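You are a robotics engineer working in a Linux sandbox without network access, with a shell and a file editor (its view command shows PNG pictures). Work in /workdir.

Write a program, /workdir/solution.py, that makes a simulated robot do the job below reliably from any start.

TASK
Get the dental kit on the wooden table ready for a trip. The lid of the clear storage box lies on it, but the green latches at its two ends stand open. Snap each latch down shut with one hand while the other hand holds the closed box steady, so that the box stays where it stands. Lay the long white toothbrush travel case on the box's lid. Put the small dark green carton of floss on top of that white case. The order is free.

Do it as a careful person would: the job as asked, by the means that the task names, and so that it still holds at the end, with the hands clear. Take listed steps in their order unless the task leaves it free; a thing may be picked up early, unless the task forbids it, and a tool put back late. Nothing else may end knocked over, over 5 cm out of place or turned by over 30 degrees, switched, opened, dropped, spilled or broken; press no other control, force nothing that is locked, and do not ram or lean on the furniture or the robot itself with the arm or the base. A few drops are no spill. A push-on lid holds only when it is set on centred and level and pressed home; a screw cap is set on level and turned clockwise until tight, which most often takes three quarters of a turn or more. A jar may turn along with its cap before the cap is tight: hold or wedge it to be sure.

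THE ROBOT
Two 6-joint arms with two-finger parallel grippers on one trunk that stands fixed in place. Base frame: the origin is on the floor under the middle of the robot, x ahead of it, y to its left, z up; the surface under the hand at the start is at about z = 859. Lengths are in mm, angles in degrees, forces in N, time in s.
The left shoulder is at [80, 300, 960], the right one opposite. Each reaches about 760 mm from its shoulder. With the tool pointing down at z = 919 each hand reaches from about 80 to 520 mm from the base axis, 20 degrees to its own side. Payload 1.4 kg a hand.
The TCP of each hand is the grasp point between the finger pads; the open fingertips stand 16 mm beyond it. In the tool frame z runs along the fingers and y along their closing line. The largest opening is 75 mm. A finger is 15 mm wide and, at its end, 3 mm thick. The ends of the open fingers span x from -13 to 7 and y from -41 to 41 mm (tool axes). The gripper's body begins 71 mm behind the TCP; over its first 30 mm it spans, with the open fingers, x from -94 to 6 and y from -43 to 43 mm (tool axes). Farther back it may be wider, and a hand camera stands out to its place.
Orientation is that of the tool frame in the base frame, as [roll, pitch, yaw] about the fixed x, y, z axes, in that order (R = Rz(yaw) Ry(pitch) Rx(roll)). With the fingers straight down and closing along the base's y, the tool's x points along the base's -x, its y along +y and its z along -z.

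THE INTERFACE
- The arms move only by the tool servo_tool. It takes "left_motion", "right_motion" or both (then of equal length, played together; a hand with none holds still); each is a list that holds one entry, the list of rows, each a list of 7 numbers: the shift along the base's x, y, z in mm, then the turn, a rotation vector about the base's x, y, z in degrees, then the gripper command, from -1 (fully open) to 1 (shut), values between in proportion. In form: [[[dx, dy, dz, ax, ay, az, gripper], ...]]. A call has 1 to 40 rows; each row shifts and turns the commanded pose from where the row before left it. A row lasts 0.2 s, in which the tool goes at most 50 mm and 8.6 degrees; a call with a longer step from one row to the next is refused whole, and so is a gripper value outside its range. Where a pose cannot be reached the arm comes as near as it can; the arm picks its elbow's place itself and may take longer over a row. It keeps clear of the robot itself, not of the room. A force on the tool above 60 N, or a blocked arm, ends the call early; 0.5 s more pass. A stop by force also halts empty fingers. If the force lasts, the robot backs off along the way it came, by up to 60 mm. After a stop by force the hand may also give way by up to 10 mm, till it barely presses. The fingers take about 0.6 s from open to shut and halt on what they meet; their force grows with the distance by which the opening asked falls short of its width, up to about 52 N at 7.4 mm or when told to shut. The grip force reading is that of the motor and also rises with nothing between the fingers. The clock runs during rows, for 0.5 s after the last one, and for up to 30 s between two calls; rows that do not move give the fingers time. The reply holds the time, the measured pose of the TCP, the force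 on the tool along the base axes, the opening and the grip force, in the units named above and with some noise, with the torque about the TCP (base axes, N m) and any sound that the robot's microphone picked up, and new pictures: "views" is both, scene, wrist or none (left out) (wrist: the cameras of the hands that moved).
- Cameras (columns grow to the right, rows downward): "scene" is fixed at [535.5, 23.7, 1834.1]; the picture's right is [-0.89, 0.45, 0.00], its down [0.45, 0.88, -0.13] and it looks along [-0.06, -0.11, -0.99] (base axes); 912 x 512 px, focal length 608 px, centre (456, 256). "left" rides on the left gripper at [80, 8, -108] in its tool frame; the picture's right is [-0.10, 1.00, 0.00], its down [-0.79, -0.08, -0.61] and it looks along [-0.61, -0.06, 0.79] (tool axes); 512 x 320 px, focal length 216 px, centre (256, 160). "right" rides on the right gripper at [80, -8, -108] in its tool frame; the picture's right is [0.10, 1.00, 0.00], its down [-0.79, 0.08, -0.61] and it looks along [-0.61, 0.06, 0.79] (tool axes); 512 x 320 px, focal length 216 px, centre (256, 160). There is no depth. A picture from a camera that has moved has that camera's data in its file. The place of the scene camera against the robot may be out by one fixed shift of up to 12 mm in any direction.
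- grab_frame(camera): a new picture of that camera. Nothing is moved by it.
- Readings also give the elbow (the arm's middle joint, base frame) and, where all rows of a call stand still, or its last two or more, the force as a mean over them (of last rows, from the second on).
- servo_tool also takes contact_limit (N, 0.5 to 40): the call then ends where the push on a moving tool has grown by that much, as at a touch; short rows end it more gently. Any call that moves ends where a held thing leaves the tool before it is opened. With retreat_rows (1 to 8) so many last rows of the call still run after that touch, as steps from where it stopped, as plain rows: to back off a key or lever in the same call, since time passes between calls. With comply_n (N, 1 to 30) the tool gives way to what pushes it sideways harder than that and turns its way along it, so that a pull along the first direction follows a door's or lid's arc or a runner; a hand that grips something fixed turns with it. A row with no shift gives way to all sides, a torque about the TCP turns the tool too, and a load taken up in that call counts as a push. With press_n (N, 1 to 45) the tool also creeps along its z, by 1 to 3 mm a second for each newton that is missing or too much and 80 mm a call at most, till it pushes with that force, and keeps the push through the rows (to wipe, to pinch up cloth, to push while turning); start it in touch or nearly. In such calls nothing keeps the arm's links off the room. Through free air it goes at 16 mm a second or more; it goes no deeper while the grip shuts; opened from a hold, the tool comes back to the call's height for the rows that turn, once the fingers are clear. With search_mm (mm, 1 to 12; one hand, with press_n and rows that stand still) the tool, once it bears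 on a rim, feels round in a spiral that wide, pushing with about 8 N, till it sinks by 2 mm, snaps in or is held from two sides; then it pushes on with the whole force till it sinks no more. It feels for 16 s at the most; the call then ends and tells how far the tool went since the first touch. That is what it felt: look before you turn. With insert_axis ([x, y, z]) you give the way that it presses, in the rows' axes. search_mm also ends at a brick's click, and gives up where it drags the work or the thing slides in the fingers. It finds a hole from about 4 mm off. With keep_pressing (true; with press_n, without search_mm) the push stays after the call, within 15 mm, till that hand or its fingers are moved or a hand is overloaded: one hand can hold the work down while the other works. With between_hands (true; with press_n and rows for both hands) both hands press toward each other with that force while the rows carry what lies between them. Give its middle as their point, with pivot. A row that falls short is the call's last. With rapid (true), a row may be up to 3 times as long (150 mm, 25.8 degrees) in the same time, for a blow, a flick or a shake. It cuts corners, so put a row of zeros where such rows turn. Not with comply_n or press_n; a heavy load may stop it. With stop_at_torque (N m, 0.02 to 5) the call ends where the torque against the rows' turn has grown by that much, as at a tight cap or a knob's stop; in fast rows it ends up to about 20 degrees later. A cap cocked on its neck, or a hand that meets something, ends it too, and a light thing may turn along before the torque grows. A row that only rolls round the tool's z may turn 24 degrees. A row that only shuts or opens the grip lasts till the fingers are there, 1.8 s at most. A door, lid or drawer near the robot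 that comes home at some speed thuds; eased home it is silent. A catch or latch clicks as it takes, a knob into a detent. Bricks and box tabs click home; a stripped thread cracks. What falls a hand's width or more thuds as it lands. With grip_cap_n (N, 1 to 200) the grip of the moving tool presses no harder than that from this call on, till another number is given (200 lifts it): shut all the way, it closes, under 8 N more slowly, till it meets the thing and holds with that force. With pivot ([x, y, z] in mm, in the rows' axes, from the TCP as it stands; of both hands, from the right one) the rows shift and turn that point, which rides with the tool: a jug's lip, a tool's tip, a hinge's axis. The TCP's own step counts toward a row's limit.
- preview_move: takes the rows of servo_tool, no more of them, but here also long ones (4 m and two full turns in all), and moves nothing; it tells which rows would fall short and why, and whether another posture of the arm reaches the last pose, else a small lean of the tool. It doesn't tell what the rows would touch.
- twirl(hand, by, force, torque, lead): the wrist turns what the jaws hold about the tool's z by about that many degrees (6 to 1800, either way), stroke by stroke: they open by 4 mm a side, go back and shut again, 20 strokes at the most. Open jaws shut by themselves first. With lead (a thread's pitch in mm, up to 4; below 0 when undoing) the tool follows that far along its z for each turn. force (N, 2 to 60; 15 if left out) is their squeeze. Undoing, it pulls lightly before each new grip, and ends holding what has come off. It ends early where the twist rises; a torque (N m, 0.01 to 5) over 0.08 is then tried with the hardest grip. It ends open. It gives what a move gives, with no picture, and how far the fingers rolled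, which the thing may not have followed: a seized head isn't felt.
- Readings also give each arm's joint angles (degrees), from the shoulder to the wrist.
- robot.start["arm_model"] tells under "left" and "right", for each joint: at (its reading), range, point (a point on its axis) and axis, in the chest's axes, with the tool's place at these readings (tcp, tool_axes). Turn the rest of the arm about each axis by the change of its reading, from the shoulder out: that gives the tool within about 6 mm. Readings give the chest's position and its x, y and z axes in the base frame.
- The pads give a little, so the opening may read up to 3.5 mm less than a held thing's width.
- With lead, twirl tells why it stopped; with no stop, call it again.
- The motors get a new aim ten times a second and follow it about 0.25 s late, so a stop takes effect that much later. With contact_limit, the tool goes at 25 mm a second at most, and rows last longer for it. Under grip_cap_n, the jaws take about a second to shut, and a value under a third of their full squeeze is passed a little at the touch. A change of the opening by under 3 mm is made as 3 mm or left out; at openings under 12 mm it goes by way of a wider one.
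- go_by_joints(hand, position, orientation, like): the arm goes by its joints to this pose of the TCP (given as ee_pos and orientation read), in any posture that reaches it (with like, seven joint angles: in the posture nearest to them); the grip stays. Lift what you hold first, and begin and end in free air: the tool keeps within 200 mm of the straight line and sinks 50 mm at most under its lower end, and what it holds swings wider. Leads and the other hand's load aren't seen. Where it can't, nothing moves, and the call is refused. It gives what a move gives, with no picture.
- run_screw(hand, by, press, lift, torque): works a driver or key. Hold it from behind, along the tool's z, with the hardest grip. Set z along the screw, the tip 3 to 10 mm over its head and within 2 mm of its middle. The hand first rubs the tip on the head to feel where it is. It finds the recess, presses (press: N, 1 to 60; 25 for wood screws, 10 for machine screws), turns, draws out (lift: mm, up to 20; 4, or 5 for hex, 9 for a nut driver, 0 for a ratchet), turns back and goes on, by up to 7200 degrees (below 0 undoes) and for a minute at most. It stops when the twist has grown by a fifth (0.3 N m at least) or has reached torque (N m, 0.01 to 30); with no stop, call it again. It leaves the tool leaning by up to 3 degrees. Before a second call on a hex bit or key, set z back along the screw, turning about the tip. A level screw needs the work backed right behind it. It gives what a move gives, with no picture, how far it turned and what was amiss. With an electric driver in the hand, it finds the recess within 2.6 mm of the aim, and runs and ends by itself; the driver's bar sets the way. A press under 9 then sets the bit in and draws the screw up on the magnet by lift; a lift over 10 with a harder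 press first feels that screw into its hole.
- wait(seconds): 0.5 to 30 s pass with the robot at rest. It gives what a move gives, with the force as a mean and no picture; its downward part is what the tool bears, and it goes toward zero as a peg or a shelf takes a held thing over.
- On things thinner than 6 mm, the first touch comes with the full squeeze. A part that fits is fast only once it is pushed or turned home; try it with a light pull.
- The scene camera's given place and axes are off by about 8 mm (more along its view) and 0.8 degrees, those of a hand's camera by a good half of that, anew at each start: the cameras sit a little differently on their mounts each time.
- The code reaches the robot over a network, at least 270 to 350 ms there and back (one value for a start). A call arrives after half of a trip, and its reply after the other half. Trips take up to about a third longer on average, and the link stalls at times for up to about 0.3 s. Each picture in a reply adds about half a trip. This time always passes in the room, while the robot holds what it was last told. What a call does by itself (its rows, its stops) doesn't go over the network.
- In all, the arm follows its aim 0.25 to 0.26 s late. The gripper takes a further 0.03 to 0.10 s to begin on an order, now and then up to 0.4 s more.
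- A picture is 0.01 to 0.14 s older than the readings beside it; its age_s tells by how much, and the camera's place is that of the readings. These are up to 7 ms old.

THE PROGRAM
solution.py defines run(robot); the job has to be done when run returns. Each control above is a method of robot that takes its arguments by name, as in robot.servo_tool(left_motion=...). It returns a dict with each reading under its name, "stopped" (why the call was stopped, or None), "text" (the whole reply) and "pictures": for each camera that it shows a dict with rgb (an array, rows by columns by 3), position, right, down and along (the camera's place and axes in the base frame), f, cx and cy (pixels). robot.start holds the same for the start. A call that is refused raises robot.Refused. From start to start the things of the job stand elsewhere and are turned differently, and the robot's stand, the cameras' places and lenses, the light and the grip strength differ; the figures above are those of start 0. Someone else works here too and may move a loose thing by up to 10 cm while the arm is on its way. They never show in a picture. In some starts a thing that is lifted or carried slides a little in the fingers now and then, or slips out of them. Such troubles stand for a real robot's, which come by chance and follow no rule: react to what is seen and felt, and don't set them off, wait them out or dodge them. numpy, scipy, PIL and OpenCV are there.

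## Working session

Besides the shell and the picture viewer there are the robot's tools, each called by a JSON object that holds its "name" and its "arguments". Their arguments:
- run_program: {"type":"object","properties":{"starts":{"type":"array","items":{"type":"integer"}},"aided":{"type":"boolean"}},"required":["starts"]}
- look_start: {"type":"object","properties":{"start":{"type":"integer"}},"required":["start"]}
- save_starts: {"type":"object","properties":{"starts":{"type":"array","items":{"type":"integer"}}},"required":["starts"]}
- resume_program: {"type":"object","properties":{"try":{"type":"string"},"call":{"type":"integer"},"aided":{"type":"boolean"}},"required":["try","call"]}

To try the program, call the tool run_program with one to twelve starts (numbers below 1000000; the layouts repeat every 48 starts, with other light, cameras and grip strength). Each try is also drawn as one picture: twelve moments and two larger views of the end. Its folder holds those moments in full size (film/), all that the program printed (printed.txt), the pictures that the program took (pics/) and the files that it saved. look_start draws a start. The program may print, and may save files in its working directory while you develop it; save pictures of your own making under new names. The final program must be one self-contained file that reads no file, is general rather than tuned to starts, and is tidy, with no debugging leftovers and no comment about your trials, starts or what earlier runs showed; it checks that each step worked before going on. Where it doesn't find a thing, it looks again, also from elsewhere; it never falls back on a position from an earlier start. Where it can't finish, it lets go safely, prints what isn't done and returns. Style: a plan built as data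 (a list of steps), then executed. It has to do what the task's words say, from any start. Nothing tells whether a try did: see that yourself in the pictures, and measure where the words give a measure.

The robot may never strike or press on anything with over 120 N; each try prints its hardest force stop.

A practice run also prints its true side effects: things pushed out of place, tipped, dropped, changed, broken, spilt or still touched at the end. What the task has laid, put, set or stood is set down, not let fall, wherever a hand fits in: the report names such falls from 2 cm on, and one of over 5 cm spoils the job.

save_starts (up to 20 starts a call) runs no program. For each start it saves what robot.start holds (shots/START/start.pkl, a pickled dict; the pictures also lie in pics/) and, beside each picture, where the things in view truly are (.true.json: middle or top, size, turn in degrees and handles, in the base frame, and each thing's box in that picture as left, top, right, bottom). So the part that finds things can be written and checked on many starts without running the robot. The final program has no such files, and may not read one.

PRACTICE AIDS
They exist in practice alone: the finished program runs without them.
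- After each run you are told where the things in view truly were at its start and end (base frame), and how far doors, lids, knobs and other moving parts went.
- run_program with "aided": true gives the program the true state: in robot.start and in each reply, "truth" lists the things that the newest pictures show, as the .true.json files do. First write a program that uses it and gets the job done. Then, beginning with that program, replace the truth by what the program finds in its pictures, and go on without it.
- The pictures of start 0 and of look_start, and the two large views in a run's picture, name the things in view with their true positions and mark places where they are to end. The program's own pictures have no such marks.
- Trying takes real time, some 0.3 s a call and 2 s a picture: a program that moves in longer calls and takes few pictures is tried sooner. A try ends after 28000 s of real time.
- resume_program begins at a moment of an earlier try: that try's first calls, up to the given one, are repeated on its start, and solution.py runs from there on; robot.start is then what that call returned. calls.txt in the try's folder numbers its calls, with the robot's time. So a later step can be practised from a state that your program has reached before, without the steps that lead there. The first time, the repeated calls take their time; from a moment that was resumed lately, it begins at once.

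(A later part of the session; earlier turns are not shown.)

{"name": "run_program", "arguments": {"starts": [2016,2017,2018,2019,2020,2021,2022,2023,2024,2025,2026,2027]}}

```text
start 2016: the program ran to its end; ended at 340 s after 137 calls; force stops 0; side effects: none; picture: runs/098_start2016/film.png
truly, at the start (base frame, mm): clear storage box middle [530.0, -64.0, 894.0], turned -166.0 degrees; clear box front latch middle [501.0, 75.0, 941.0], turned to 90.0 degrees (shut 0.0, open 90.0); clear box back latch middle [568.0, -200.0, 941.0], turned to 90.0 degrees (shut 0.0, open 90.0); toothbrush travel case middle [553.0, -347.0, 875.0], turned 84.0 degrees; clear box lid middle [530.0, -64.0, 935.0], turned -166.0 degrees; mint floss pack middle [471.0, 200.0, 868.0], turned -138.0 degrees; floss picks box middle [539.0, -103.0, 878.0], turned -166.0 degrees; toothbrush middle [562.0, -69.0, 901.0], turned -166.0 degrees; throat lozenges pack middle [620.0, 112.0, 878.0], turned 173.0 degrees; whitening strips box middle [499.0, 0.0, 878.0], turned -166.0 degrees; guest towel middle [588.0, -559.0, 859.0], its own corners [[351.0, -373.0, 860.0], [311.0, -662.0, 862.0], [808.0, -734.0, 860.0], [848.0, -445.0, 860.0]], 100% lying open; battery tester button middle [753.0, -289.0, 879.0], slid to -0.0 (shut 0.0, open 2.0); cotton scarf middle [708.0, 484.0, 859.0], its own corners [[485.0, 765.0, 860.0], [434.0, 271.0, 861.0], [929.0, 207.0, 860.0], [980.0, 701.0, 860.0]], 100% lying open; battery tester middle [771.0, -279.0, 870.0], turned -105.0 degrees; rechargeable battery middle [763.0, -125.0, 870.0], turned -93.0 degrees; rechargeable battery middle [767.0, -94.0, 870.0], turned -97.0 degrees
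truly, at the end (base frame, mm): clear storage box middle [530.0, -64.0, 894.0], turned -166.0 degrees; clear box front latch middle [504.0, 66.0, 922.0], turned to -0.0 degrees (shut 0.0, open 90.0); clear box back latch middle [566.0, -192.0, 922.0], turned to -0.0 degrees (shut 0.0, open 90.0); toothbrush travel case middle [522.0, -60.0, 956.0], turned 178.0 degrees; clear box lid middle [530.0, -64.0, 935.0], turned -166.0 degrees; mint floss pack middle [523.0, -62.0, 981.0], turned 116.0 degrees; guest towel middle [588.0, -559.0, 859.0], its own corners [[351.0, -373.0, 860.0], [311.0, -662.0, 862.0], [808.0, -734.0, 860.0], [848.0, -445.0, 860.0]], 100% lying open; floss picks box middle [539.0, -103.0, 878.0], turned -166.0 degrees
truly, parts that move: clear box front latch turns from 0 (shut) to 90 (open) degrees: 90 at the start, -0 to 90 on the way, -0 at the end; clear box back latch turns from 0 (shut) to 90 (open) degrees: 90 at the start, -0 to 90 on the way, -0 at the end; battery tester button slides from 0 (shut) to 2 (open) mm: -0 at the start, -0 to -0 on the way, -0 at the end

start 2017: the program ran to its end; ended at 333 s after 128 calls; force stops 0; side effects: none; picture: runs/098_start2017/film.png
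truly, at the start (base frame, mm): clear storage box middle [603.0, 62.0, 893.0], turned -175.0 degrees; clear box front latch middle [596.0, 203.0, 940.0], turned to 90.0 degrees (shut 0.0, open 90.0); clear box back latch middle [621.0, -79.0, 940.0], turned to 90.0 degrees (shut 0.0, open 90.0); toothbrush travel case middle [713.0, -183.0, 874.0], turned -14.0 degrees; clear box lid middle [603.0, 62.0, 934.0], turned -175.0 degrees; mint floss pack middle [448.0, 179.0, 867.0], turned -176.0 degrees; whitening strips box middle [582.0, 130.0, 877.0], turned -175.0 degrees; throat lozenges pack middle [654.0, 277.0, 879.0], turned -175.0 degrees; guest towel middle [699.0, -460.0, 859.0], its own corners [[429.0, -327.0, 859.0], [450.0, -618.0, 861.0], [951.0, -587.0, 859.0], [930.0, -296.0, 860.0]], 100% lying open; toothbrush middle [634.0, 53.0, 901.0], turned -175.0 degrees; floss picks box middle [607.0, 22.0, 877.0], turned -175.0 degrees; cotton scarf middle [604.0, 585.0, 858.0], its own corners [[328.0, 815.0, 859.0], [379.0, 321.0, 860.0], [877.0, 359.0, 859.0], [826.0, 853.0, 859.0]], 100% lying open; rechargeable battery middle [769.0, 155.0, 869.0], turned -89.0 degrees; rechargeable battery middle [771.0, 124.0, 869.0], turned -85.0 degrees; battery tester button middle [806.0, -162.0, 878.0], slid to -0.0 (shut 0.0, open 2.0); rechargeable battery middle [774.0, 93.0, 869.0], turned -81.0 degrees
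truly, at the end (base frame, mm): clear storage box middle [603.0, 60.0, 893.0], turned -175.0 degrees; clear box front latch middle [597.0, 193.0, 921.0], turned to -0.0 degrees (shut 0.0, open 90.0); clear box back latch middle [620.0, -72.0, 921.0], turned to -0.0 degrees (shut 0.0, open 90.0); toothbrush travel case middle [596.0, 64.0, 955.0], turned -4.0 degrees; clear box lid middle [603.0, 60.0, 934.0], turned -175.0 degrees; mint floss pack middle [600.0, 70.0, 981.0], turned 133.0 degrees
truly, parts that move: clear box front latch turns from 0 (shut) to 90 (open) degrees: 90 at the start, -0 to 90 on the way, -0 at the end; clear box back latch turns from 0 (shut) to 90 (open) degrees: 90 at the start, -0 to 90 on the way, -0 at the end; battery tester button slides from 0 (shut) to 2 (open) mm: -0 at the start, -0 to -0 on the way, -0 at the end; steam iron heat dial turns from 0 (shut) to 270 (open) degrees: 0 at the start, 0 to 0 on the way, 0 at the end

start 2018: the program ran to its end; ended at 318 s after 123 calls; force stops 0; side effects: none; picture: runs/098_start2018/film.png
truly, at the start (base frame, mm): clear storage box middle [549.0, 41.0, 905.0], turned 175.0 degrees; clear box front latch middle [565.0, 182.0, 952.0], turned to 90.0 degrees (shut 0.0, open 90.0); clear box back latch middle [542.0, -100.0, 952.0], turned to 90.0 degrees (shut 0.0, open 90.0); toothbrush travel case middle [627.0, -166.0, 887.0], turned -108.0 degrees; clear box lid middle [549.0, 41.0, 946.0], turned 175.0 degrees; mint floss pack middle [486.0, 274.0, 879.0], turned 0.0 degrees; whitening strips box middle [540.0, 112.0, 889.0], turned 175.0 degrees; throat lozenges pack middle [648.0, 264.0, 891.0], turned 179.0 degrees; toothbrush middle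 [578.0, 27.0, 912.0], turned 175.0 degrees; floss picks box middle [546.0, 1.0, 889.0], turned 175.0 degrees; guest towel middle [632.0, -474.0, 870.0], its own corners [[378.0, -313.0, 871.0], [367.0, -604.0, 873.0], [868.0, -627.0, 871.0], [879.0, -335.0, 871.0]], 100% lying open; cotton scarf middle [649.0, 575.0, 870.0], its own corners [[399.0, 833.0, 871.0], [397.0, 337.0, 872.0], [897.0, 321.0, 871.0], [898.0, 818.0, 871.0]], 100% lying open; rechargeable battery middle [767.0, 130.0, 881.0], turned -95.0 degrees; rechargeable battery middle [766.0, 99.0, 881.0], turned -91.0 degrees; rechargeable battery middle [765.0, 68.0, 881.0], turned -87.0 degrees; battery dish middle [765.0, 52.0, 879.0], turned -91.0 degrees
truly, at the end (base frame, mm): clear storage box middle [550.0, 40.0, 905.0], turned 175.0 degrees; clear box front latch middle [566.0, 173.0, 933.0], turned to -0.0 degrees (shut 0.0, open 90.0); clear box back latch middle [544.0, -93.0, 933.0], turned to -0.0 degrees (shut 0.0, open 90.0); toothbrush travel case middle [542.0, 30.0, 968.0], turned -38.0 degrees; clear box lid middle [550.0, 40.0, 946.0], turned 175.0 degrees; mint floss pack middle [538.0, 31.0, 994.0], turned 11.0 degrees; guest towel middle [632.0, -474.0, 870.0], its own corners [[378.0, -313.0, 871.0], [367.0, -604.0, 873.0], [868.0, -627.0, 871.0], [879.0, -335.0, 871.0]], 100% lying open; whitening strips box middle [541.0, 111.0, 889.0], turned 175.0 degrees; throat lozenges pack middle [648.0, 264.0, 891.0], turned 179.0 degrees
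truly, parts that move: clear box front latch turns from 0 (shut) to 90 (open) degrees: 90 at the start, -0 to 90 on the way, -0 at the end; clear box back latch turns from 0 (shut) to 90 (open) degrees: 90 at the start, -0 to 90 on the way, -0 at the end; battery tester button slides from 0 (shut) to 2 (open) mm: -0 at the start, -0 to -0 on the way, -0 at the end

start 2019: the program ran to its end; ended at 335 s after 127 calls; force stops 0; side effects: none; picture: runs/098_start2019/film.png
truly, at the start (base frame, mm): clear storage box middle [566.0, 60.0, 896.0], turned 139.0 degrees; clear box front latch middle [663.0, 164.0, 943.0], turned to 90.0 degrees (shut 0.0, open 90.0); clear box back latch middle [477.0, -50.0, 943.0], turned to 90.0 degrees (shut 0.0, open 90.0); toothbrush travel case middle [469.0, -220.0, 878.0], turned -133.0 degrees; clear box lid middle [566.0, 60.0, 937.0], turned 139.0 degrees; mint floss pack middle [501.0, 273.0, 870.0], turned -23.0 degrees; throat lozenges pack middle [601.0, 239.0, 882.0], turned 175.0 degrees; whitening strips box middle [601.0, 123.0, 880.0], turned 139.0 degrees; floss picks box middle [540.0, 30.0, 880.0], turned 139.0 degrees; guest towel middle [628.0, -505.0, 861.0], its own corners [[385.0, -327.0, 862.0], [355.0, -617.0, 864.0], [854.0, -673.0, 862.0], [884.0, -383.0, 862.0]], 100% lying open; toothbrush middle [581.0, 31.0, 903.0], turned 139.0 degrees; battery tester button middle [784.0, -230.0, 881.0], slid to -0.0 (shut 0.0, open 2.0); cotton scarf middle [715.0, 541.0, 861.0], its own corners [[483.0, 815.0, 862.0], [448.0, 319.0, 863.0], [945.0, 271.0, 862.0], [980.0, 766.0, 862.0]], 100% lying open; battery tester middle [802.0, -219.0, 872.0], turned -103.0 degrees
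truly, at the end (base frame, mm): clear storage box middle [569.0, 60.0, 896.0], turned 139.0 degrees; clear box front latch middle [660.0, 157.0, 924.0], turned to -0.0 degrees (shut 0.0, open 90.0); clear box back latch middle [486.0, -44.0, 924.0], turned to -0.0 degrees (shut 0.0, open 90.0); toothbrush travel case middle [560.0, 55.0, 959.0], turned -45.0 degrees; clear box lid middle [569.0, 60.0, 937.0], turned 139.0 degrees; mint floss pack middle [561.0, 54.0, 986.0], turned 10.0 degrees; throat lozenges pack middle [601.0, 239.0, 882.0], turned 175.0 degrees; guest towel middle [628.0, -505.0, 861.0], its own corners [[385.0, -327.0, 862.0], [355.0, -617.0, 864.0], [854.0, -673.0, 862.0], [884.0, -383.0, 862.0]], 100% lying open
truly, parts that move: clear box front latch turns from 0 (shut) to 90 (open) degrees: 90 at the start, -0 to 90 on the way, -0 at the end; clear box back latch turns from 0 (shut) to 90 (open) degrees: 90 at the start, 0 to 90 on the way, -0 at the end; battery tester button slides from 0 (shut) to 2 (open) mm: -0 at the start, -0 to -0 on the way, -0 at the end

start 2020: the program ran to its end; ended at 395 s after 162 calls; force stops 0; side effects: none; picture: runs/098_start2020/film.png
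truly, at the start (base frame, mm): clear storage box middle [552.0, 52.0, 901.0], turned 163.0 degrees; clear box front latch middle [599.0, 186.0, 948.0], turned to 90.0 degrees (shut 0.0, open 90.0); clear box back latch middle [515.0, -84.0, 948.0], turned to 90.0 degrees (shut 0.0, open 90.0); toothbrush travel case middle [491.0, -228.0, 882.0], turned 13.0 degrees; clear box lid middle [552.0, 52.0, 942.0], turned 163.0 degrees; mint floss pack middle [405.0, 143.0, 875.0], turned -23.0 degrees; throat lozenges pack middle [556.0, 235.0, 887.0], turned 176.0 degrees; whitening strips box middle [559.0, 123.0, 885.0], turned 163.0 degrees; guest towel middle [598.0, -509.0, 867.0], its own corners [[353.0, -333.0, 867.0], [326.0, -623.0, 869.0], [825.0, -674.0, 867.0], [853.0, -384.0, 868.0]], 100% lying open; floss picks box middle [540.0, 14.0, 885.0], turned 163.0 degrees; toothbrush middle [577.0, 32.0, 909.0], turned 163.0 degrees; battery tester button middle [751.0, -232.0, 886.0], slid to -0.0 (shut 0.0, open 2.0); cotton scarf middle [674.0, 538.0, 867.0], its own corners [[439.0, 810.0, 867.0], [410.0, 314.0, 868.0], [907.0, 271.0, 867.0], [937.0, 766.0, 867.0]], 100% lying open; battery tester middle [769.0, -221.0, 877.0], turned -102.0 degrees; rechargeable battery middle [766.0, 87.0, 877.0], turned -98.0 degrees; rechargeable battery middle [755.0, -67.0, 877.0], turned -90.0 degrees
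truly, at the end (base frame, mm): clear storage box middle [555.0, 53.0, 901.0], turned 163.0 degrees; clear box front latch middle [599.0, 178.0, 929.0], turned to -0.0 degrees (shut 0.0, open 90.0); clear box back latch middle [520.0, -76.0, 929.0], turned to -0.0 degrees (shut 0.0, open 90.0); toothbrush travel case middle [536.0, 44.0, 964.0], turned -35.0 degrees; clear box lid middle [555.0, 53.0, 942.0], turned 163.0 degrees; mint floss pack middle [533.0, 45.0, 990.0], turned 14.0 degrees; throat lozenges pack middle [556.0, 235.0, 887.0], turned 176.0 degrees; guest towel middle [598.0, -509.0, 867.0], its own corners [[353.0, -333.0, 867.0], [326.0, -623.0, 869.0], [825.0, -674.0, 867.0], [853.0, -384.0, 868.0]], 100% lying open; whitening strips box middle [561.0, 124.0, 885.0], turned 163.0 degrees
truly, parts that move: clear box front latch turns from 0 (shut) to 90 (open) degrees: 90 at the start, -0 to 90 on the way, -0 at the end; clear box back latch turns from 0 (shut) to 90 (open) degrees: 90 at the start, -0 to 90 on the way, -0 at the end; battery tester button slides from 0 (shut) to 2 (open) mm: -0 at the start, -0 to -0 on the way, -0 at the end

start 2021: the program ran to its end; ended at 311 s after 126 calls; force stops 0; side effects: none; picture: runs/098_start2021/film.png
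truly, at the start (base frame, mm): clear storage box middle [494.0, -52.0, 902.0], turned -168.0 degrees; clear box front latch middle [469.0, 88.0, 949.0], turned to 90.0 degrees (shut 0.0, open 90.0); clear box back latch middle [529.0, -189.0, 949.0], turned to 90.0 degrees (shut 0.0, open 90.0); toothbrush travel case middle [451.0, -313.0, 883.0], turned 97.0 degrees; clear box lid middle [494.0, -52.0, 943.0], turned -168.0 degrees; mint floss pack middle [424.0, 200.0, 876.0], turned 107.0 degrees; throat lozenges pack middle [493.0, 174.0, 888.0], turned -178.0 degrees; floss picks box middle [502.0, -91.0, 886.0], turned -168.0 degrees; toothbrush middle [526.0, -57.0, 910.0], turned -168.0 degrees; whitening strips box middle [465.0, 14.0, 886.0], turned -168.0 degrees; cotton scarf middle [580.0, 488.0, 868.0], its own corners [[317.0, 732.0, 868.0], [342.0, 236.0, 869.0], [842.0, 249.0, 868.0], [816.0, 745.0, 868.0]], 100% lying open; guest towel middle [621.0, -560.0, 868.0], its own corners [[358.0, -413.0, 868.0], [364.0, -704.0, 870.0], [866.0, -699.0, 868.0], [861.0, -408.0, 869.0]], 100% lying open; battery tester button middle [743.0, -268.0, 887.0], slid to -0.0 (shut 0.0, open 2.0)
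truly, at the end (base frame, mm): clear storage box middle [490.0, -47.0, 902.0], turned -168.0 degrees; clear box front latch middle [468.0, 84.0, 930.0], turned to -0.0 degrees (shut 0.0, open 90.0); clear box back latch middle [521.0, -177.0, 930.0], turned to -0.0 degrees (shut 0.0, open 90.0); toothbrush travel case middle [487.0, -44.0, 965.0], turned -179.0 degrees; clear box lid middle [490.0, -47.0, 943.0], turned -168.0 degrees; mint floss pack middle [487.0, -37.0, 991.0], turned 84.0 degrees; throat lozenges pack middle [493.0, 174.0, 888.0], turned -178.0 degrees; cotton scarf middle [580.0, 488.0, 868.0], its own corners [[317.0, 732.0, 868.0], [342.0, 236.0, 869.0], [842.0, 249.0, 868.0], [816.0, 745.0, 868.0]], 100% lying open; floss picks box middle [498.0, -86.0, 886.0], turned -168.0 degrees; guest towel middle [621.0, -560.0, 868.0], its own corners [[358.0, -413.0, 868.0], [364.0, -704.0, 870.0], [866.0, -699.0, 868.0], [861.0, -408.0, 869.0]], 100% lying open; whitening strips box middle [461.0, 18.0, 886.0], turned -168.0 degrees; toothbrush middle [521.0, -53.0, 910.0], turned -168.0 degrees
truly, parts that move: clear box front latch turns from 0 (shut) to 90 (open) degrees: 90 at the start, -0 to 90 on the way, -0 at the end; clear box back latch turns from 0 (shut) to 90 (open) degrees: 90 at the start, -0 to 90 on the way, -0 at the end; battery tester button slides from 0 (shut) to 2 (open) mm: -0 at the start, -0 to -0 on the way, -0 at the end

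start 2022: the program ran to its end; ended at 311 s after 125 calls; force stops 0; side effects: none; picture: runs/098_start2022/film.png
truly, at the start (base frame, mm): clear storage box middle [572.0, -86.0, 886.0], turned 139.0 degrees; clear box front latch middle [669.0, 17.0, 933.0], turned to 90.0 degrees (shut 0.0, open 90.0); clear box back latch middle [483.0, -197.0, 933.0], turned to 90.0 degrees (shut 0.0, open 90.0); toothbrush travel case middle [619.0, -279.0, 867.0], turned -86.0 degrees; clear box lid middle [572.0, -86.0, 927.0], turned 139.0 degrees; mint floss pack middle [497.0, 195.0, 860.0], turned 161.0 degrees; floss picks box middle [546.0, -117.0, 870.0], turned 139.0 degrees; toothbrush middle [587.0, -115.0, 893.0], turned 139.0 degrees; throat lozenges pack middle [640.0, 149.0, 871.0], turned -177.0 degrees; cotton scarf middle [665.0, 504.0, 851.0], its own corners [[398.0, 744.0, 852.0], [431.0, 248.0, 853.0], [930.0, 268.0, 852.0], [897.0, 764.0, 852.0]], 100% lying open; whitening strips box middle [607.0, -24.0, 870.0], turned 139.0 degrees; guest towel middle [723.0, -544.0, 851.0], its own corners [[458.0, -401.0, 852.0], [467.0, -692.0, 854.0], [969.0, -679.0, 852.0], [960.0, -388.0, 852.0]], 100% lying open; battery tester button middle [840.0, -250.0, 871.0], slid to -0.0 (shut 0.0, open 2.0)
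truly, at the end (base frame, mm): clear storage box middle [572.0, -87.0, 886.0], turned 139.0 degrees; clear box front latch middle [662.0, 11.0, 914.0], turned to -0.0 degrees (shut 0.0, open 90.0); clear box back latch middle [488.0, -191.0, 914.0], turned to -0.0 degrees (shut 0.0, open 90.0); toothbrush travel case middle [551.0, -82.0, 948.0], turned -46.0 degrees; clear box lid middle [572.0, -87.0, 927.0], turned 139.0 degrees; mint floss pack middle [543.0, -88.0, 974.0], turned 146.0 degrees; floss picks box middle [546.0, -117.0, 870.0], turned 139.0 degrees; toothbrush middle [587.0, -115.0, 893.0], turned 139.0 degrees
truly, parts that move: clear box front latch turns from 0 (shut) to 90 (open) degrees: 90 at the start, -0 to 90 on the way, -0 at the end; clear box back latch turns from 0 (shut) to 90 (open) degrees: 90 at the start, 0 to 90 on the way, -0 at the end; battery tester button slides from 0 (shut) to 2 (open) mm: -0 at the start, -0 to -0 on the way, -0 at the end

start 2023: the program ran to its end; ended at 301 s after 121 calls; force stops 0; side effects: none; picture: runs/098_start2023/film.png
truly, at the start (base frame, mm): clear storage box middle [516.0, 17.0, 900.0], turned 172.0 degrees; clear box front latch middle [542.0, 156.0, 947.0], turned to 90.0 degrees (shut 0.0, open 90.0); clear box back latch middle [501.0, -124.0, 947.0], turned to 90.0 degrees (shut 0.0, open 90.0); toothbrush travel case middle [448.0, -256.0, 882.0], turned 45.0 degrees; clear box lid middle [516.0, 17.0, 941.0], turned 172.0 degrees; mint floss pack middle [405.0, 172.0, 875.0], turned -128.0 degrees; whitening strips box middle [511.0, 88.0, 884.0], turned 172.0 degrees; throat lozenges pack middle [638.0, 176.0, 887.0], turned 174.0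 degrees; cotton scarf middle [632.0, 489.0, 866.0], its own corners [[405.0, 767.0, 866.0], [361.0, 273.0, 868.0], [858.0, 216.0, 866.0], [901.0, 710.0, 866.0]], 100% lying open; guest towel middle [527.0, -555.0, 866.0], its own corners [[287.0, -373.0, 866.0], [252.0, -662.0, 869.0], [750.0, -727.0, 866.0], [785.0, -437.0, 867.0]], 100% lying open; toothbrush middle [544.0, 1.0, 908.0], turned 172.0 degrees; floss picks box middle [510.0, -23.0, 884.0], turned 172.0 degrees; battery tester button middle [688.0, -283.0, 885.0], slid to -0.0 (shut 0.0, open 2.0); battery tester middle [707.0, -272.0, 876.0], turned -104.0 degrees; rechargeable battery middle [712.0, 36.0, 876.0], turned -100.0 degrees; rechargeable battery middle [709.0, 5.0, 876.0], turned -96.0 degrees
truly, at the end (base frame, mm): clear storage box middle [517.0, 17.0, 900.0], turned 172.0 degrees; clear box front latch middle [541.0, 147.0, 929.0], turned to -0.0 degrees (shut 0.0, open 90.0); clear box back latch middle [502.0, -116.0, 929.0], turned to -0.0 degrees (shut 0.0, open 90.0); toothbrush travel case middle [519.0, 15.0, 963.0], turned 163.0 degrees; clear box lid middle [517.0, 17.0, 941.0], turned 172.0 degrees; mint floss pack middle [520.0, 15.0, 990.0], turned 93.0 degrees; guest towel middle [527.0, -555.0, 866.0], its own corners [[287.0, -373.0, 866.0], [252.0, -662.0, 869.0], [750.0, -727.0, 866.0], [785.0, -437.0, 867.0]], 100% lying open; cotton scarf middle [632.0, 489.0, 866.0], its own corners [[405.0, 767.0, 866.0], [361.0, 273.0, 868.0], [858.0, 216.0, 866.0], [901.0, 710.0, 866.0]], 100% lying open; whitening strips box middle [512.0, 88.0, 884.0], turned 172.0 degrees
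truly, parts that move: clear box front latch turns from 0 (shut) to 90 (open) degrees: 90 at the start, 0 to 90 on the way, -0 at the end; clear box back latch turns from 0 (shut) to 90 (open) degrees: 90 at the start, 0 to 90 on the way, -0 at the end; battery tester button slides from 0 (shut) to 2 (open) mm: -0 at the start, -0 to -0 on the way, -0 at the end

start 2024: the program ran to its end; ended at 325 s after 133 calls; force stops 0; side effects: none; picture: runs/098_start2024/film.png
truly, at the start (base frame, mm): clear storage box middle [524.0, -66.0, 886.0], turned -140.0 degrees; clear box front latch middle [437.0, 46.0, 933.0], turned to 90.0 degrees (shut 0.0, open 90.0); clear box back latch middle [619.0, -171.0, 933.0], turned to 90.0 degrees (shut 0.0, open 90.0); toothbrush travel case middle [500.0, -278.0, 868.0], turned -96.0 degrees; clear box lid middle [524.0, -66.0, 927.0], turned -140.0 degrees; mint floss pack middle [450.0, 161.0, 861.0], turned -151.0 degrees; throat lozenges pack middle [628.0, 151.0, 873.0], turned 174.0 degrees; floss picks box middle [550.0, -97.0, 870.0], turned -140.0 degrees; whitening strips box middle [468.0, -22.0, 870.0], turned -140.0 degrees; toothbrush middle [555.0, -56.0, 894.0], turned -140.0 degrees; guest towel middle [600.0, -518.0, 852.0], its own corners [[362.0, -334.0, 852.0], [324.0, -623.0, 855.0], [821.0, -692.0, 852.0], [859.0, -402.0, 853.0]], 100% lying open; cotton scarf middle [714.0, 525.0, 852.0], its own corners [[489.0, 805.0, 852.0], [441.0, 311.0, 854.0], [937.0, 250.0, 852.0], [985.0, 744.0, 852.0]], 100% lying open
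truly, at the end (base frame, mm): clear storage box middle [525.0, -66.0, 886.0], turned -140.0 degrees; clear box front latch middle [444.0, 39.0, 914.0], turned to -0.0 degrees (shut 0.0, open 90.0); clear box back latch middle [614.0, -166.0, 914.0], turned to -0.0 degrees (shut 0.0, open 90.0); toothbrush travel case middle [515.0, -57.0, 949.0], turned -123.0 degrees; clear box lid middle [525.0, -66.0, 927.0], turned -140.0 degrees; mint floss pack middle [507.0, -54.0, 976.0], turned 145.0 degrees; guest towel middle [600.0, -518.0, 852.0], its own corners [[362.0, -334.0, 852.0], [324.0, -623.0, 855.0], [821.0, -692.0, 852.0], [859.0, -402.0, 853.0]], 100% lying open
truly, parts that move: clear box front latch turns from 0 (shut) to 90 (open) degrees: 90 at the start, -0 to 90 on the way, -0 at the end; clear box back latch turns from 0 (shut) to 90 (open) degrees: 90 at the start, -0 to 90 on the way, -0 at the end; battery tester button slides from 0 (shut) to 2 (open) mm: -0 at the start, -0 to -0 on the way, -0 at the end

start 2025: the program ran to its end; ended at 312 s after 118 calls; force stops 0; side effects: none; picture: runs/098_start2025/film.png
truly, at the start (base frame, mm): clear storage box middle [516.0, 36.0, 892.0], turned -123.0 degrees; clear box front latch middle [400.0, 117.0, 939.0], turned to 90.0 degrees (shut 0.0, open 90.0); clear box back latch middle [638.0, -36.0, 939.0], turned to 90.0 degrees (shut 0.0, open 90.0); toothbrush travel case middle [494.0, -182.0, 873.0], turned 72.0 degrees; clear box lid middle [516.0, 36.0, 932.0], turned -123.0 degrees; mint floss pack middle [579.0, 294.0, 866.0], turned 3.0 degrees; throat lozenges pack middle [564.0, 248.0, 877.0], turned 179.0 degrees; whitening strips box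 middle [449.0, 61.0, 876.0], turned -123.0 degrees; guest towel middle [593.0, -449.0, 857.0], its own corners [[340.0, -286.0, 857.0], [327.0, -577.0, 860.0], [829.0, -603.0, 857.0], [842.0, -311.0, 858.0]], 100% lying open; toothbrush middle [542.0, 55.0, 899.0], turned -123.0 degrees; floss picks box middle [549.0, 14.0, 876.0], turned -123.0 degrees; battery tester button middle [733.0, -165.0, 877.0], slid to -0.0 (shut 0.0, open 2.0); rechargeable battery middle [732.0, 155.0, 867.0], turned -95.0 degrees; cotton scarf middle [617.0, 600.0, 857.0], its own corners [[369.0, 860.0, 857.0], [364.0, 363.0, 859.0], [863.0, 345.0, 857.0], [868.0, 842.0, 858.0]], 100% lying open; rechargeable battery middle [731.0, 124.0, 867.0], turned -91.0 degrees; battery tester middle [750.0, -153.0, 868.0], turned -99.0 degrees
truly, at the end (base frame, mm): clear storage box middle [515.0, 36.0, 892.0], turned -123.0 degrees; clear box front latch middle [406.0, 113.0, 920.0], turned to -0.0 degrees (shut 0.0, open 90.0); clear box back latch middle [629.0, -32.0, 920.0], turned to -0.0 degrees (shut 0.0, open 90.0); toothbrush travel case middle [517.0, 37.0, 955.0], turned 77.0 degrees; clear box lid middle [515.0, 36.0, 932.0], turned -123.0 degrees; mint floss pack middle [517.0, 38.0, 981.0], turned -7.0 degrees; throat lozenges pack middle [564.0, 248.0, 877.0], turned 179.0 degrees; guest towel middle [593.0, -449.0, 857.0], its own corners [[340.0, -286.0, 857.0], [327.0, -577.0, 860.0], [829.0, -603.0, 857.0], [842.0, -311.0, 858.0]], 100% lying open; whitening strips box middle [448.0, 62.0, 876.0], turned -123.0 degrees; cotton scarf middle [617.0, 600.0, 857.0], its own corners [[369.0, 860.0, 857.0], [364.0, 363.0, 859.0], [863.0, 345.0, 857.0], [868.0, 842.0, 858.0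]], 100% lying open
truly, parts that move: clear box front latch turns from 0 (shut) to 90 (open) degrees: 90 at the start, -0 to 90 on the way, -0 at the end; clear box back latch turns from 0 (shut) to 90 (open) degrees: 90 at the start, -0 to 90 on the way, -0 at the end; battery tester button slides from 0 (shut) to 2 (open) mm: -0 at the start, -0 to -0 on the way, -0 at the end

start 2026: the program ran to its end; ended at 340 s after 133 calls; force stops 0; side effects: none; picture: runs/098_start2026/film.png
truly, at the start (base frame, mm): clear storage box middle [476.0, 69.0, 889.0], turned 162.0 degrees; clear box front latch middle [525.0, 202.0, 936.0], turned to 90.0 degrees (shut 0.0, open 90.0); clear box back latch middle [437.0, -67.0, 936.0], turned to 90.0 degrees (shut 0.0, open 90.0); toothbrush travel case middle [460.0, -139.0, 870.0], turned -92.0 degrees; clear box lid middle [476.0, 69.0, 930.0], turned 162.0 degrees; mint floss pack middle [446.0, 293.0, 864.0], turned 120.0 degrees; throat lozenges pack middle [552.0, 274.0, 876.0], turned -174.0 degrees; whitening strips box middle [484.0, 140.0, 873.0], turned 162.0 degrees; toothbrush middle [501.0, 48.0, 897.0], turned 162.0 degrees; floss picks box middle [464.0, 31.0, 873.0], turned 162.0 degrees; guest towel middle [668.0, -414.0, 855.0], its own corners [[396.0, -284.0, 855.0], [420.0, -574.0, 858.0], [921.0, -538.0, 855.0], [897.0, -247.0, 856.0]], 100% lying open; rechargeable battery middle [730.0, 202.0, 865.0], turned -88.0 degrees; rechargeable battery middle [733.0, 171.0, 865.0], turned -84.0 degrees; cotton scarf middle [561.0, 630.0, 855.0], its own corners [[282.0, 856.0, 855.0], [339.0, 363.0, 857.0], [837.0, 407.0, 855.0], [780.0, 900.0, 855.0]], 100% lying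 open; rechargeable battery middle [736.0, 140.0, 865.0], turned -80.0 degrees; battery dish middle [738.0, 124.0, 863.0], turned -84.0 degrees
truly, at the end (base frame, mm): clear storage box middle [476.0, 70.0, 889.0], turned 162.0 degrees; clear box front latch middle [521.0, 195.0, 918.0], turned to -0.0 degrees (shut 0.0, open 90.0); clear box back latch middle [440.0, -58.0, 918.0], turned to -0.0 degrees (shut 0.0, open 90.0); toothbrush travel case middle [478.0, 72.0, 952.0], turned -18.0 degrees; clear box lid middle [476.0, 70.0, 930.0], turned 162.0 degrees; mint floss pack middle [476.0, 72.0, 978.0], turned 91.0 degrees; throat lozenges pack middle [552.0, 274.0, 876.0], turned -174.0 degrees; whitening strips box middle [483.0, 141.0, 873.0], turned 162.0 degrees; cotton scarf middle [561.0, 630.0, 855.0], its own corners [[282.0, 856.0, 855.0], [339.0, 363.0, 857.0], [837.0, 407.0, 855.0], [780.0, 900.0, 855.0]], 100% lying open; guest towel middle [668.0, -414.0, 855.0], its own corners [[396.0, -284.0, 855.0], [420.0, -574.0, 858.0], [921.0, -538.0, 855.0], [897.0, -247.0, 856.0]], 100% lying open; floss picks box middle [464.0, 32.0, 873.0], turned 162.0 degrees; toothbrush middle [501.0, 49.0, 897.0], turned 162.0 degrees
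truly, parts that move: clear box front latch turns from 0 (shut) to 90 (open) degrees: 90 at the start, -0 to 90 on the way, -0 at the end; clear box back latch turns from 0 (shut) to 90 (open) degrees: 90 at the start, -0 to 90 on the way, -0 at the end; battery tester button slides from 0 (shut) to 2 (open) mm: -0 at the start, -0 to -0 on the way, -0 at the end

start 2027: the program ran to its end; ended at 299 s after 116 calls; force stops 0; side effects: none; picture: runs/098_start2027/film.png
truly, at the start (base frame, mm): clear storage box middle [523.0, -49.0, 885.0], turned -100.0 degrees; clear box front latch middle [384.0, -19.0, 932.0], turned to 90.0 degrees (shut 0.0, open 90.0); clear box back latch middle [663.0, -70.0, 932.0], turned to 90.0 degrees (shut 0.0, open 90.0); toothbrush travel case middle [573.0, -217.0, 866.0], turned 101.0 degrees; clear box lid middle [523.0, -49.0, 926.0], turned -100.0 degrees; mint floss pack middle [475.0, 166.0, 860.0], turned -115.0 degrees; throat lozenges pack middle [569.0, 205.0, 870.0], turned 179.0 degrees; whitening strips box middle [451.0, -51.0, 869.0], turned -100.0 degrees; floss picks box middle [562.0, -56.0, 869.0], turned -100.0 degrees; toothbrush middle [540.0, -22.0, 893.0], turned -100.0 degrees; guest towel middle [647.0, -534.0, 851.0], its own corners [[391.0, -375.0, 851.0], [383.0, -666.0, 854.0], [884.0, -685.0, 851.0], [893.0, -394.0, 852.0]], 100% lying open; cotton scarf middle [656.0, 515.0, 851.0], its own corners [[404.0, 771.0, 851.0], [406.0, 275.0, 853.0], [906.0, 263.0, 851.0], [904.0, 760.0, 851.0]], 100% lying open; battery tester button middle [783.0, -249.0, 870.0], slid to -0.0 (shut 0.0, open 2.0); battery tester middle [800.0, -236.0, 861.0], turned -99.0 degrees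; rechargeable battery middle [775.0, -84.0, 861.0], turned -87.0 degrees; rechargeable battery middle [777.0, 71.0, 861.0], turned -95.0 degrees
truly, at the end (base frame, mm): clear storage box middle [523.0, -49.0, 885.0], turned -100.0 degrees; clear box front latch middle [393.0, -21.0, 914.0], turned to -0.0 degrees (shut 0.0, open 90.0); clear box back latch middle [654.0, -68.0, 914.0], turned to -0.0 degrees (shut 0.0, open 90.0); toothbrush travel case middle [516.0, -38.0, 948.0], turned 83.0 degrees; clear box lid middle [523.0, -49.0, 926.0], turned -100.0 degrees; mint floss pack middle [507.0, -39.0, 974.0], turned -157.0 degrees; throat lozenges pack middle [569.0, 205.0, 870.0], turned 179.0 degrees; whitening strips box middle [451.0, -52.0, 869.0], turned -100.0 degrees; guest towel middle [647.0, -534.0, 851.0], its own corners [[391.0, -375.0, 851.0], [383.0, -666.0, 854.0], [884.0, -685.0, 851.0], [893.0, -394.0, 852.0]], 100% lying open
truly, parts that move: clear box front latch turns from 0 (shut) to 90 (open) degrees: 90 at the start, -0 to 90 on the way, -0 at the end; clear box back latch turns from 0 (shut) to 90 (open) degrees: 90 at the start, -0 to 90 on the way, -0 at the end; battery tester button slides from 0 (shut) to 2 (open) mm: -0 at the start, -0 to -0 on the way, -0 at the end
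```

```bash
cd /workdir && for d in runs/098_*; do echo "== $d"; cat $d/printed.txt; done; cp solution.py dev/final_098.py
```

```text
== runs/098_start2016
== runs/098_start2017
== runs/098_start2018
== runs/098_start2019
== runs/098_start2020
== runs/098_start2021
== runs/098_start2022
== runs/098_start2023
== runs/098_start2024
== runs/098_start2025
== runs/098_start2026
== runs/098_start2027
```

View /workdir/runs/098_start2018/film.png

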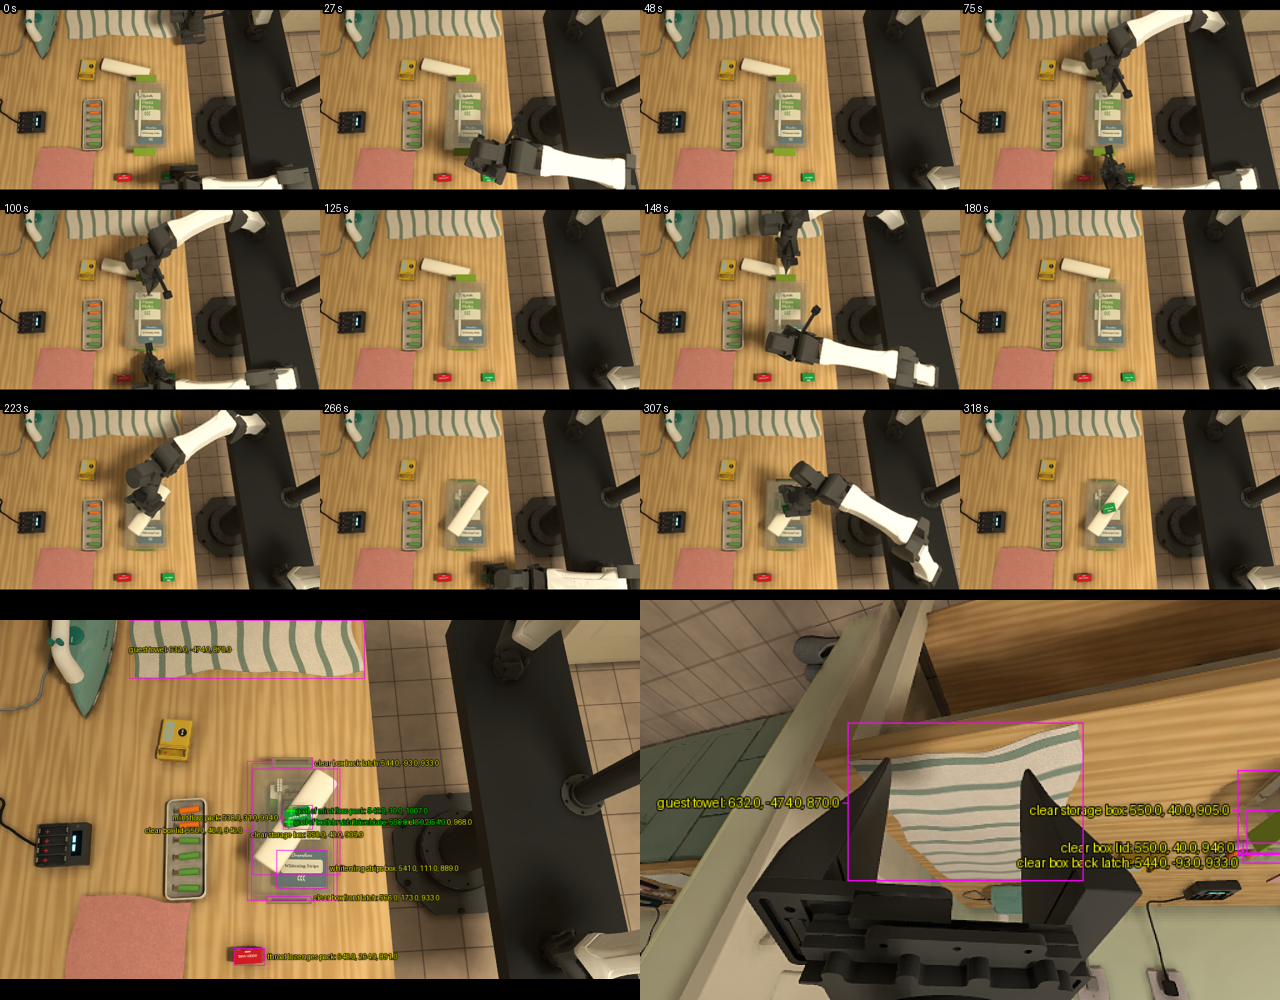

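View /workdir/runs/098_start2022/film.png

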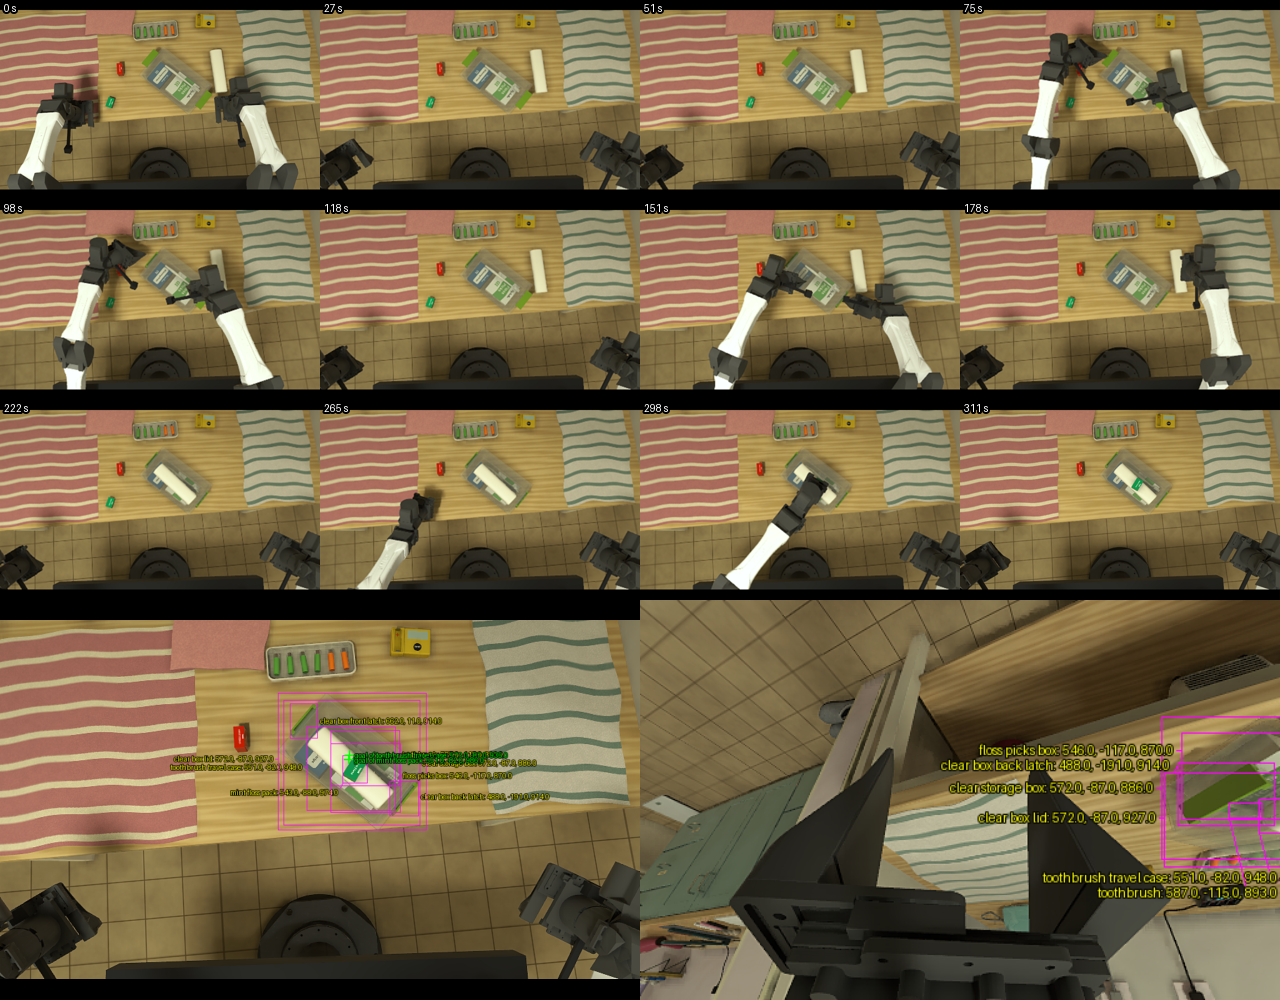

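{"name": "run_program", "arguments": {"starts": [2028,2029,2030,2031,2032,2033,2034,2035,2036,2037,2038,2039]}}

```text
start 2028: the simulator could not run this start; take another

start 2029: the simulator could not run this start; take another

start 2030: the simulator could not run this start; take another

start 2031: the simulator could not run this start; take another

start 2032: the simulator could not run this start; take another

start 2033: the simulator could not run this start; take another

start 2034: the simulator could not run this start; take another

start 2035: the simulator could not run this start; take another

start 2036: the simulator could not run this start; take another

start 2037: the simulator could not run this start; take another

start 2038: the simulator could not run this start; take another

start 2039: the simulator could not run this start; take another
```

```bash
cd /workdir && df -h . /tmp | cat && du -sh runs shots dev 2>/dev/null; ls runs | tail -15; cmp solution.py dev/final_098.py && echo unchanged; free -g
```

```text
Filesystem      Size  Used Avail Use% Mounted on
/dev/vda        252G  9.7G   72G  12% /
/dev/vda        252G  9.7G   72G  12% /
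7.8G	runs
167M	shots
93M	dev
098_start2025
098_start2026
098_start2027
099_start2028
099_start2029
099_start2030
099_start2031
099_start2032
099_start2033
099_start2034
099_start2035
099_start2036
099_start2037
099_start2038
099_start2039
unchanged
               total        used        free      shared  buff/cache   available
Mem:               3           0           3           0           0           3
Swap:              0           0           0
```

```bash
cd /workdir && for d in runs/099_*; do echo "== $d: $(ls $d | tr '\n' ' ') $(ls $d/pics 2>/dev/null | wc -l)"; cat $d/printed.txt 2>/dev/null; tail -n 1 $d/calls.txt 2>/dev/null | cut -c1-160; done
```

```text
== runs/099_start2028: pics printed.txt solution.py  22
== runs/099_start2029: pics printed.txt solution.py  16
== runs/099_start2030: pics printed.txt solution.py  16
== runs/099_start2031: pics printed.txt solution.py  22
== runs/099_start2032: pics printed.txt solution.py  24
== runs/099_start2033: pics printed.txt solution.py  22
== runs/099_start2034: pics printed.txt solution.py  18
== runs/099_start2035: pics printed.txt solution.py  24
== runs/099_start2036: pics printed.txt solution.py  22
== runs/099_start2037: pics printed.txt solution.py  18
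== runs/099_start2038: pics printed.txt solution.py  24
== runs/099_start2039: pics printed.txt solution.py  22
```

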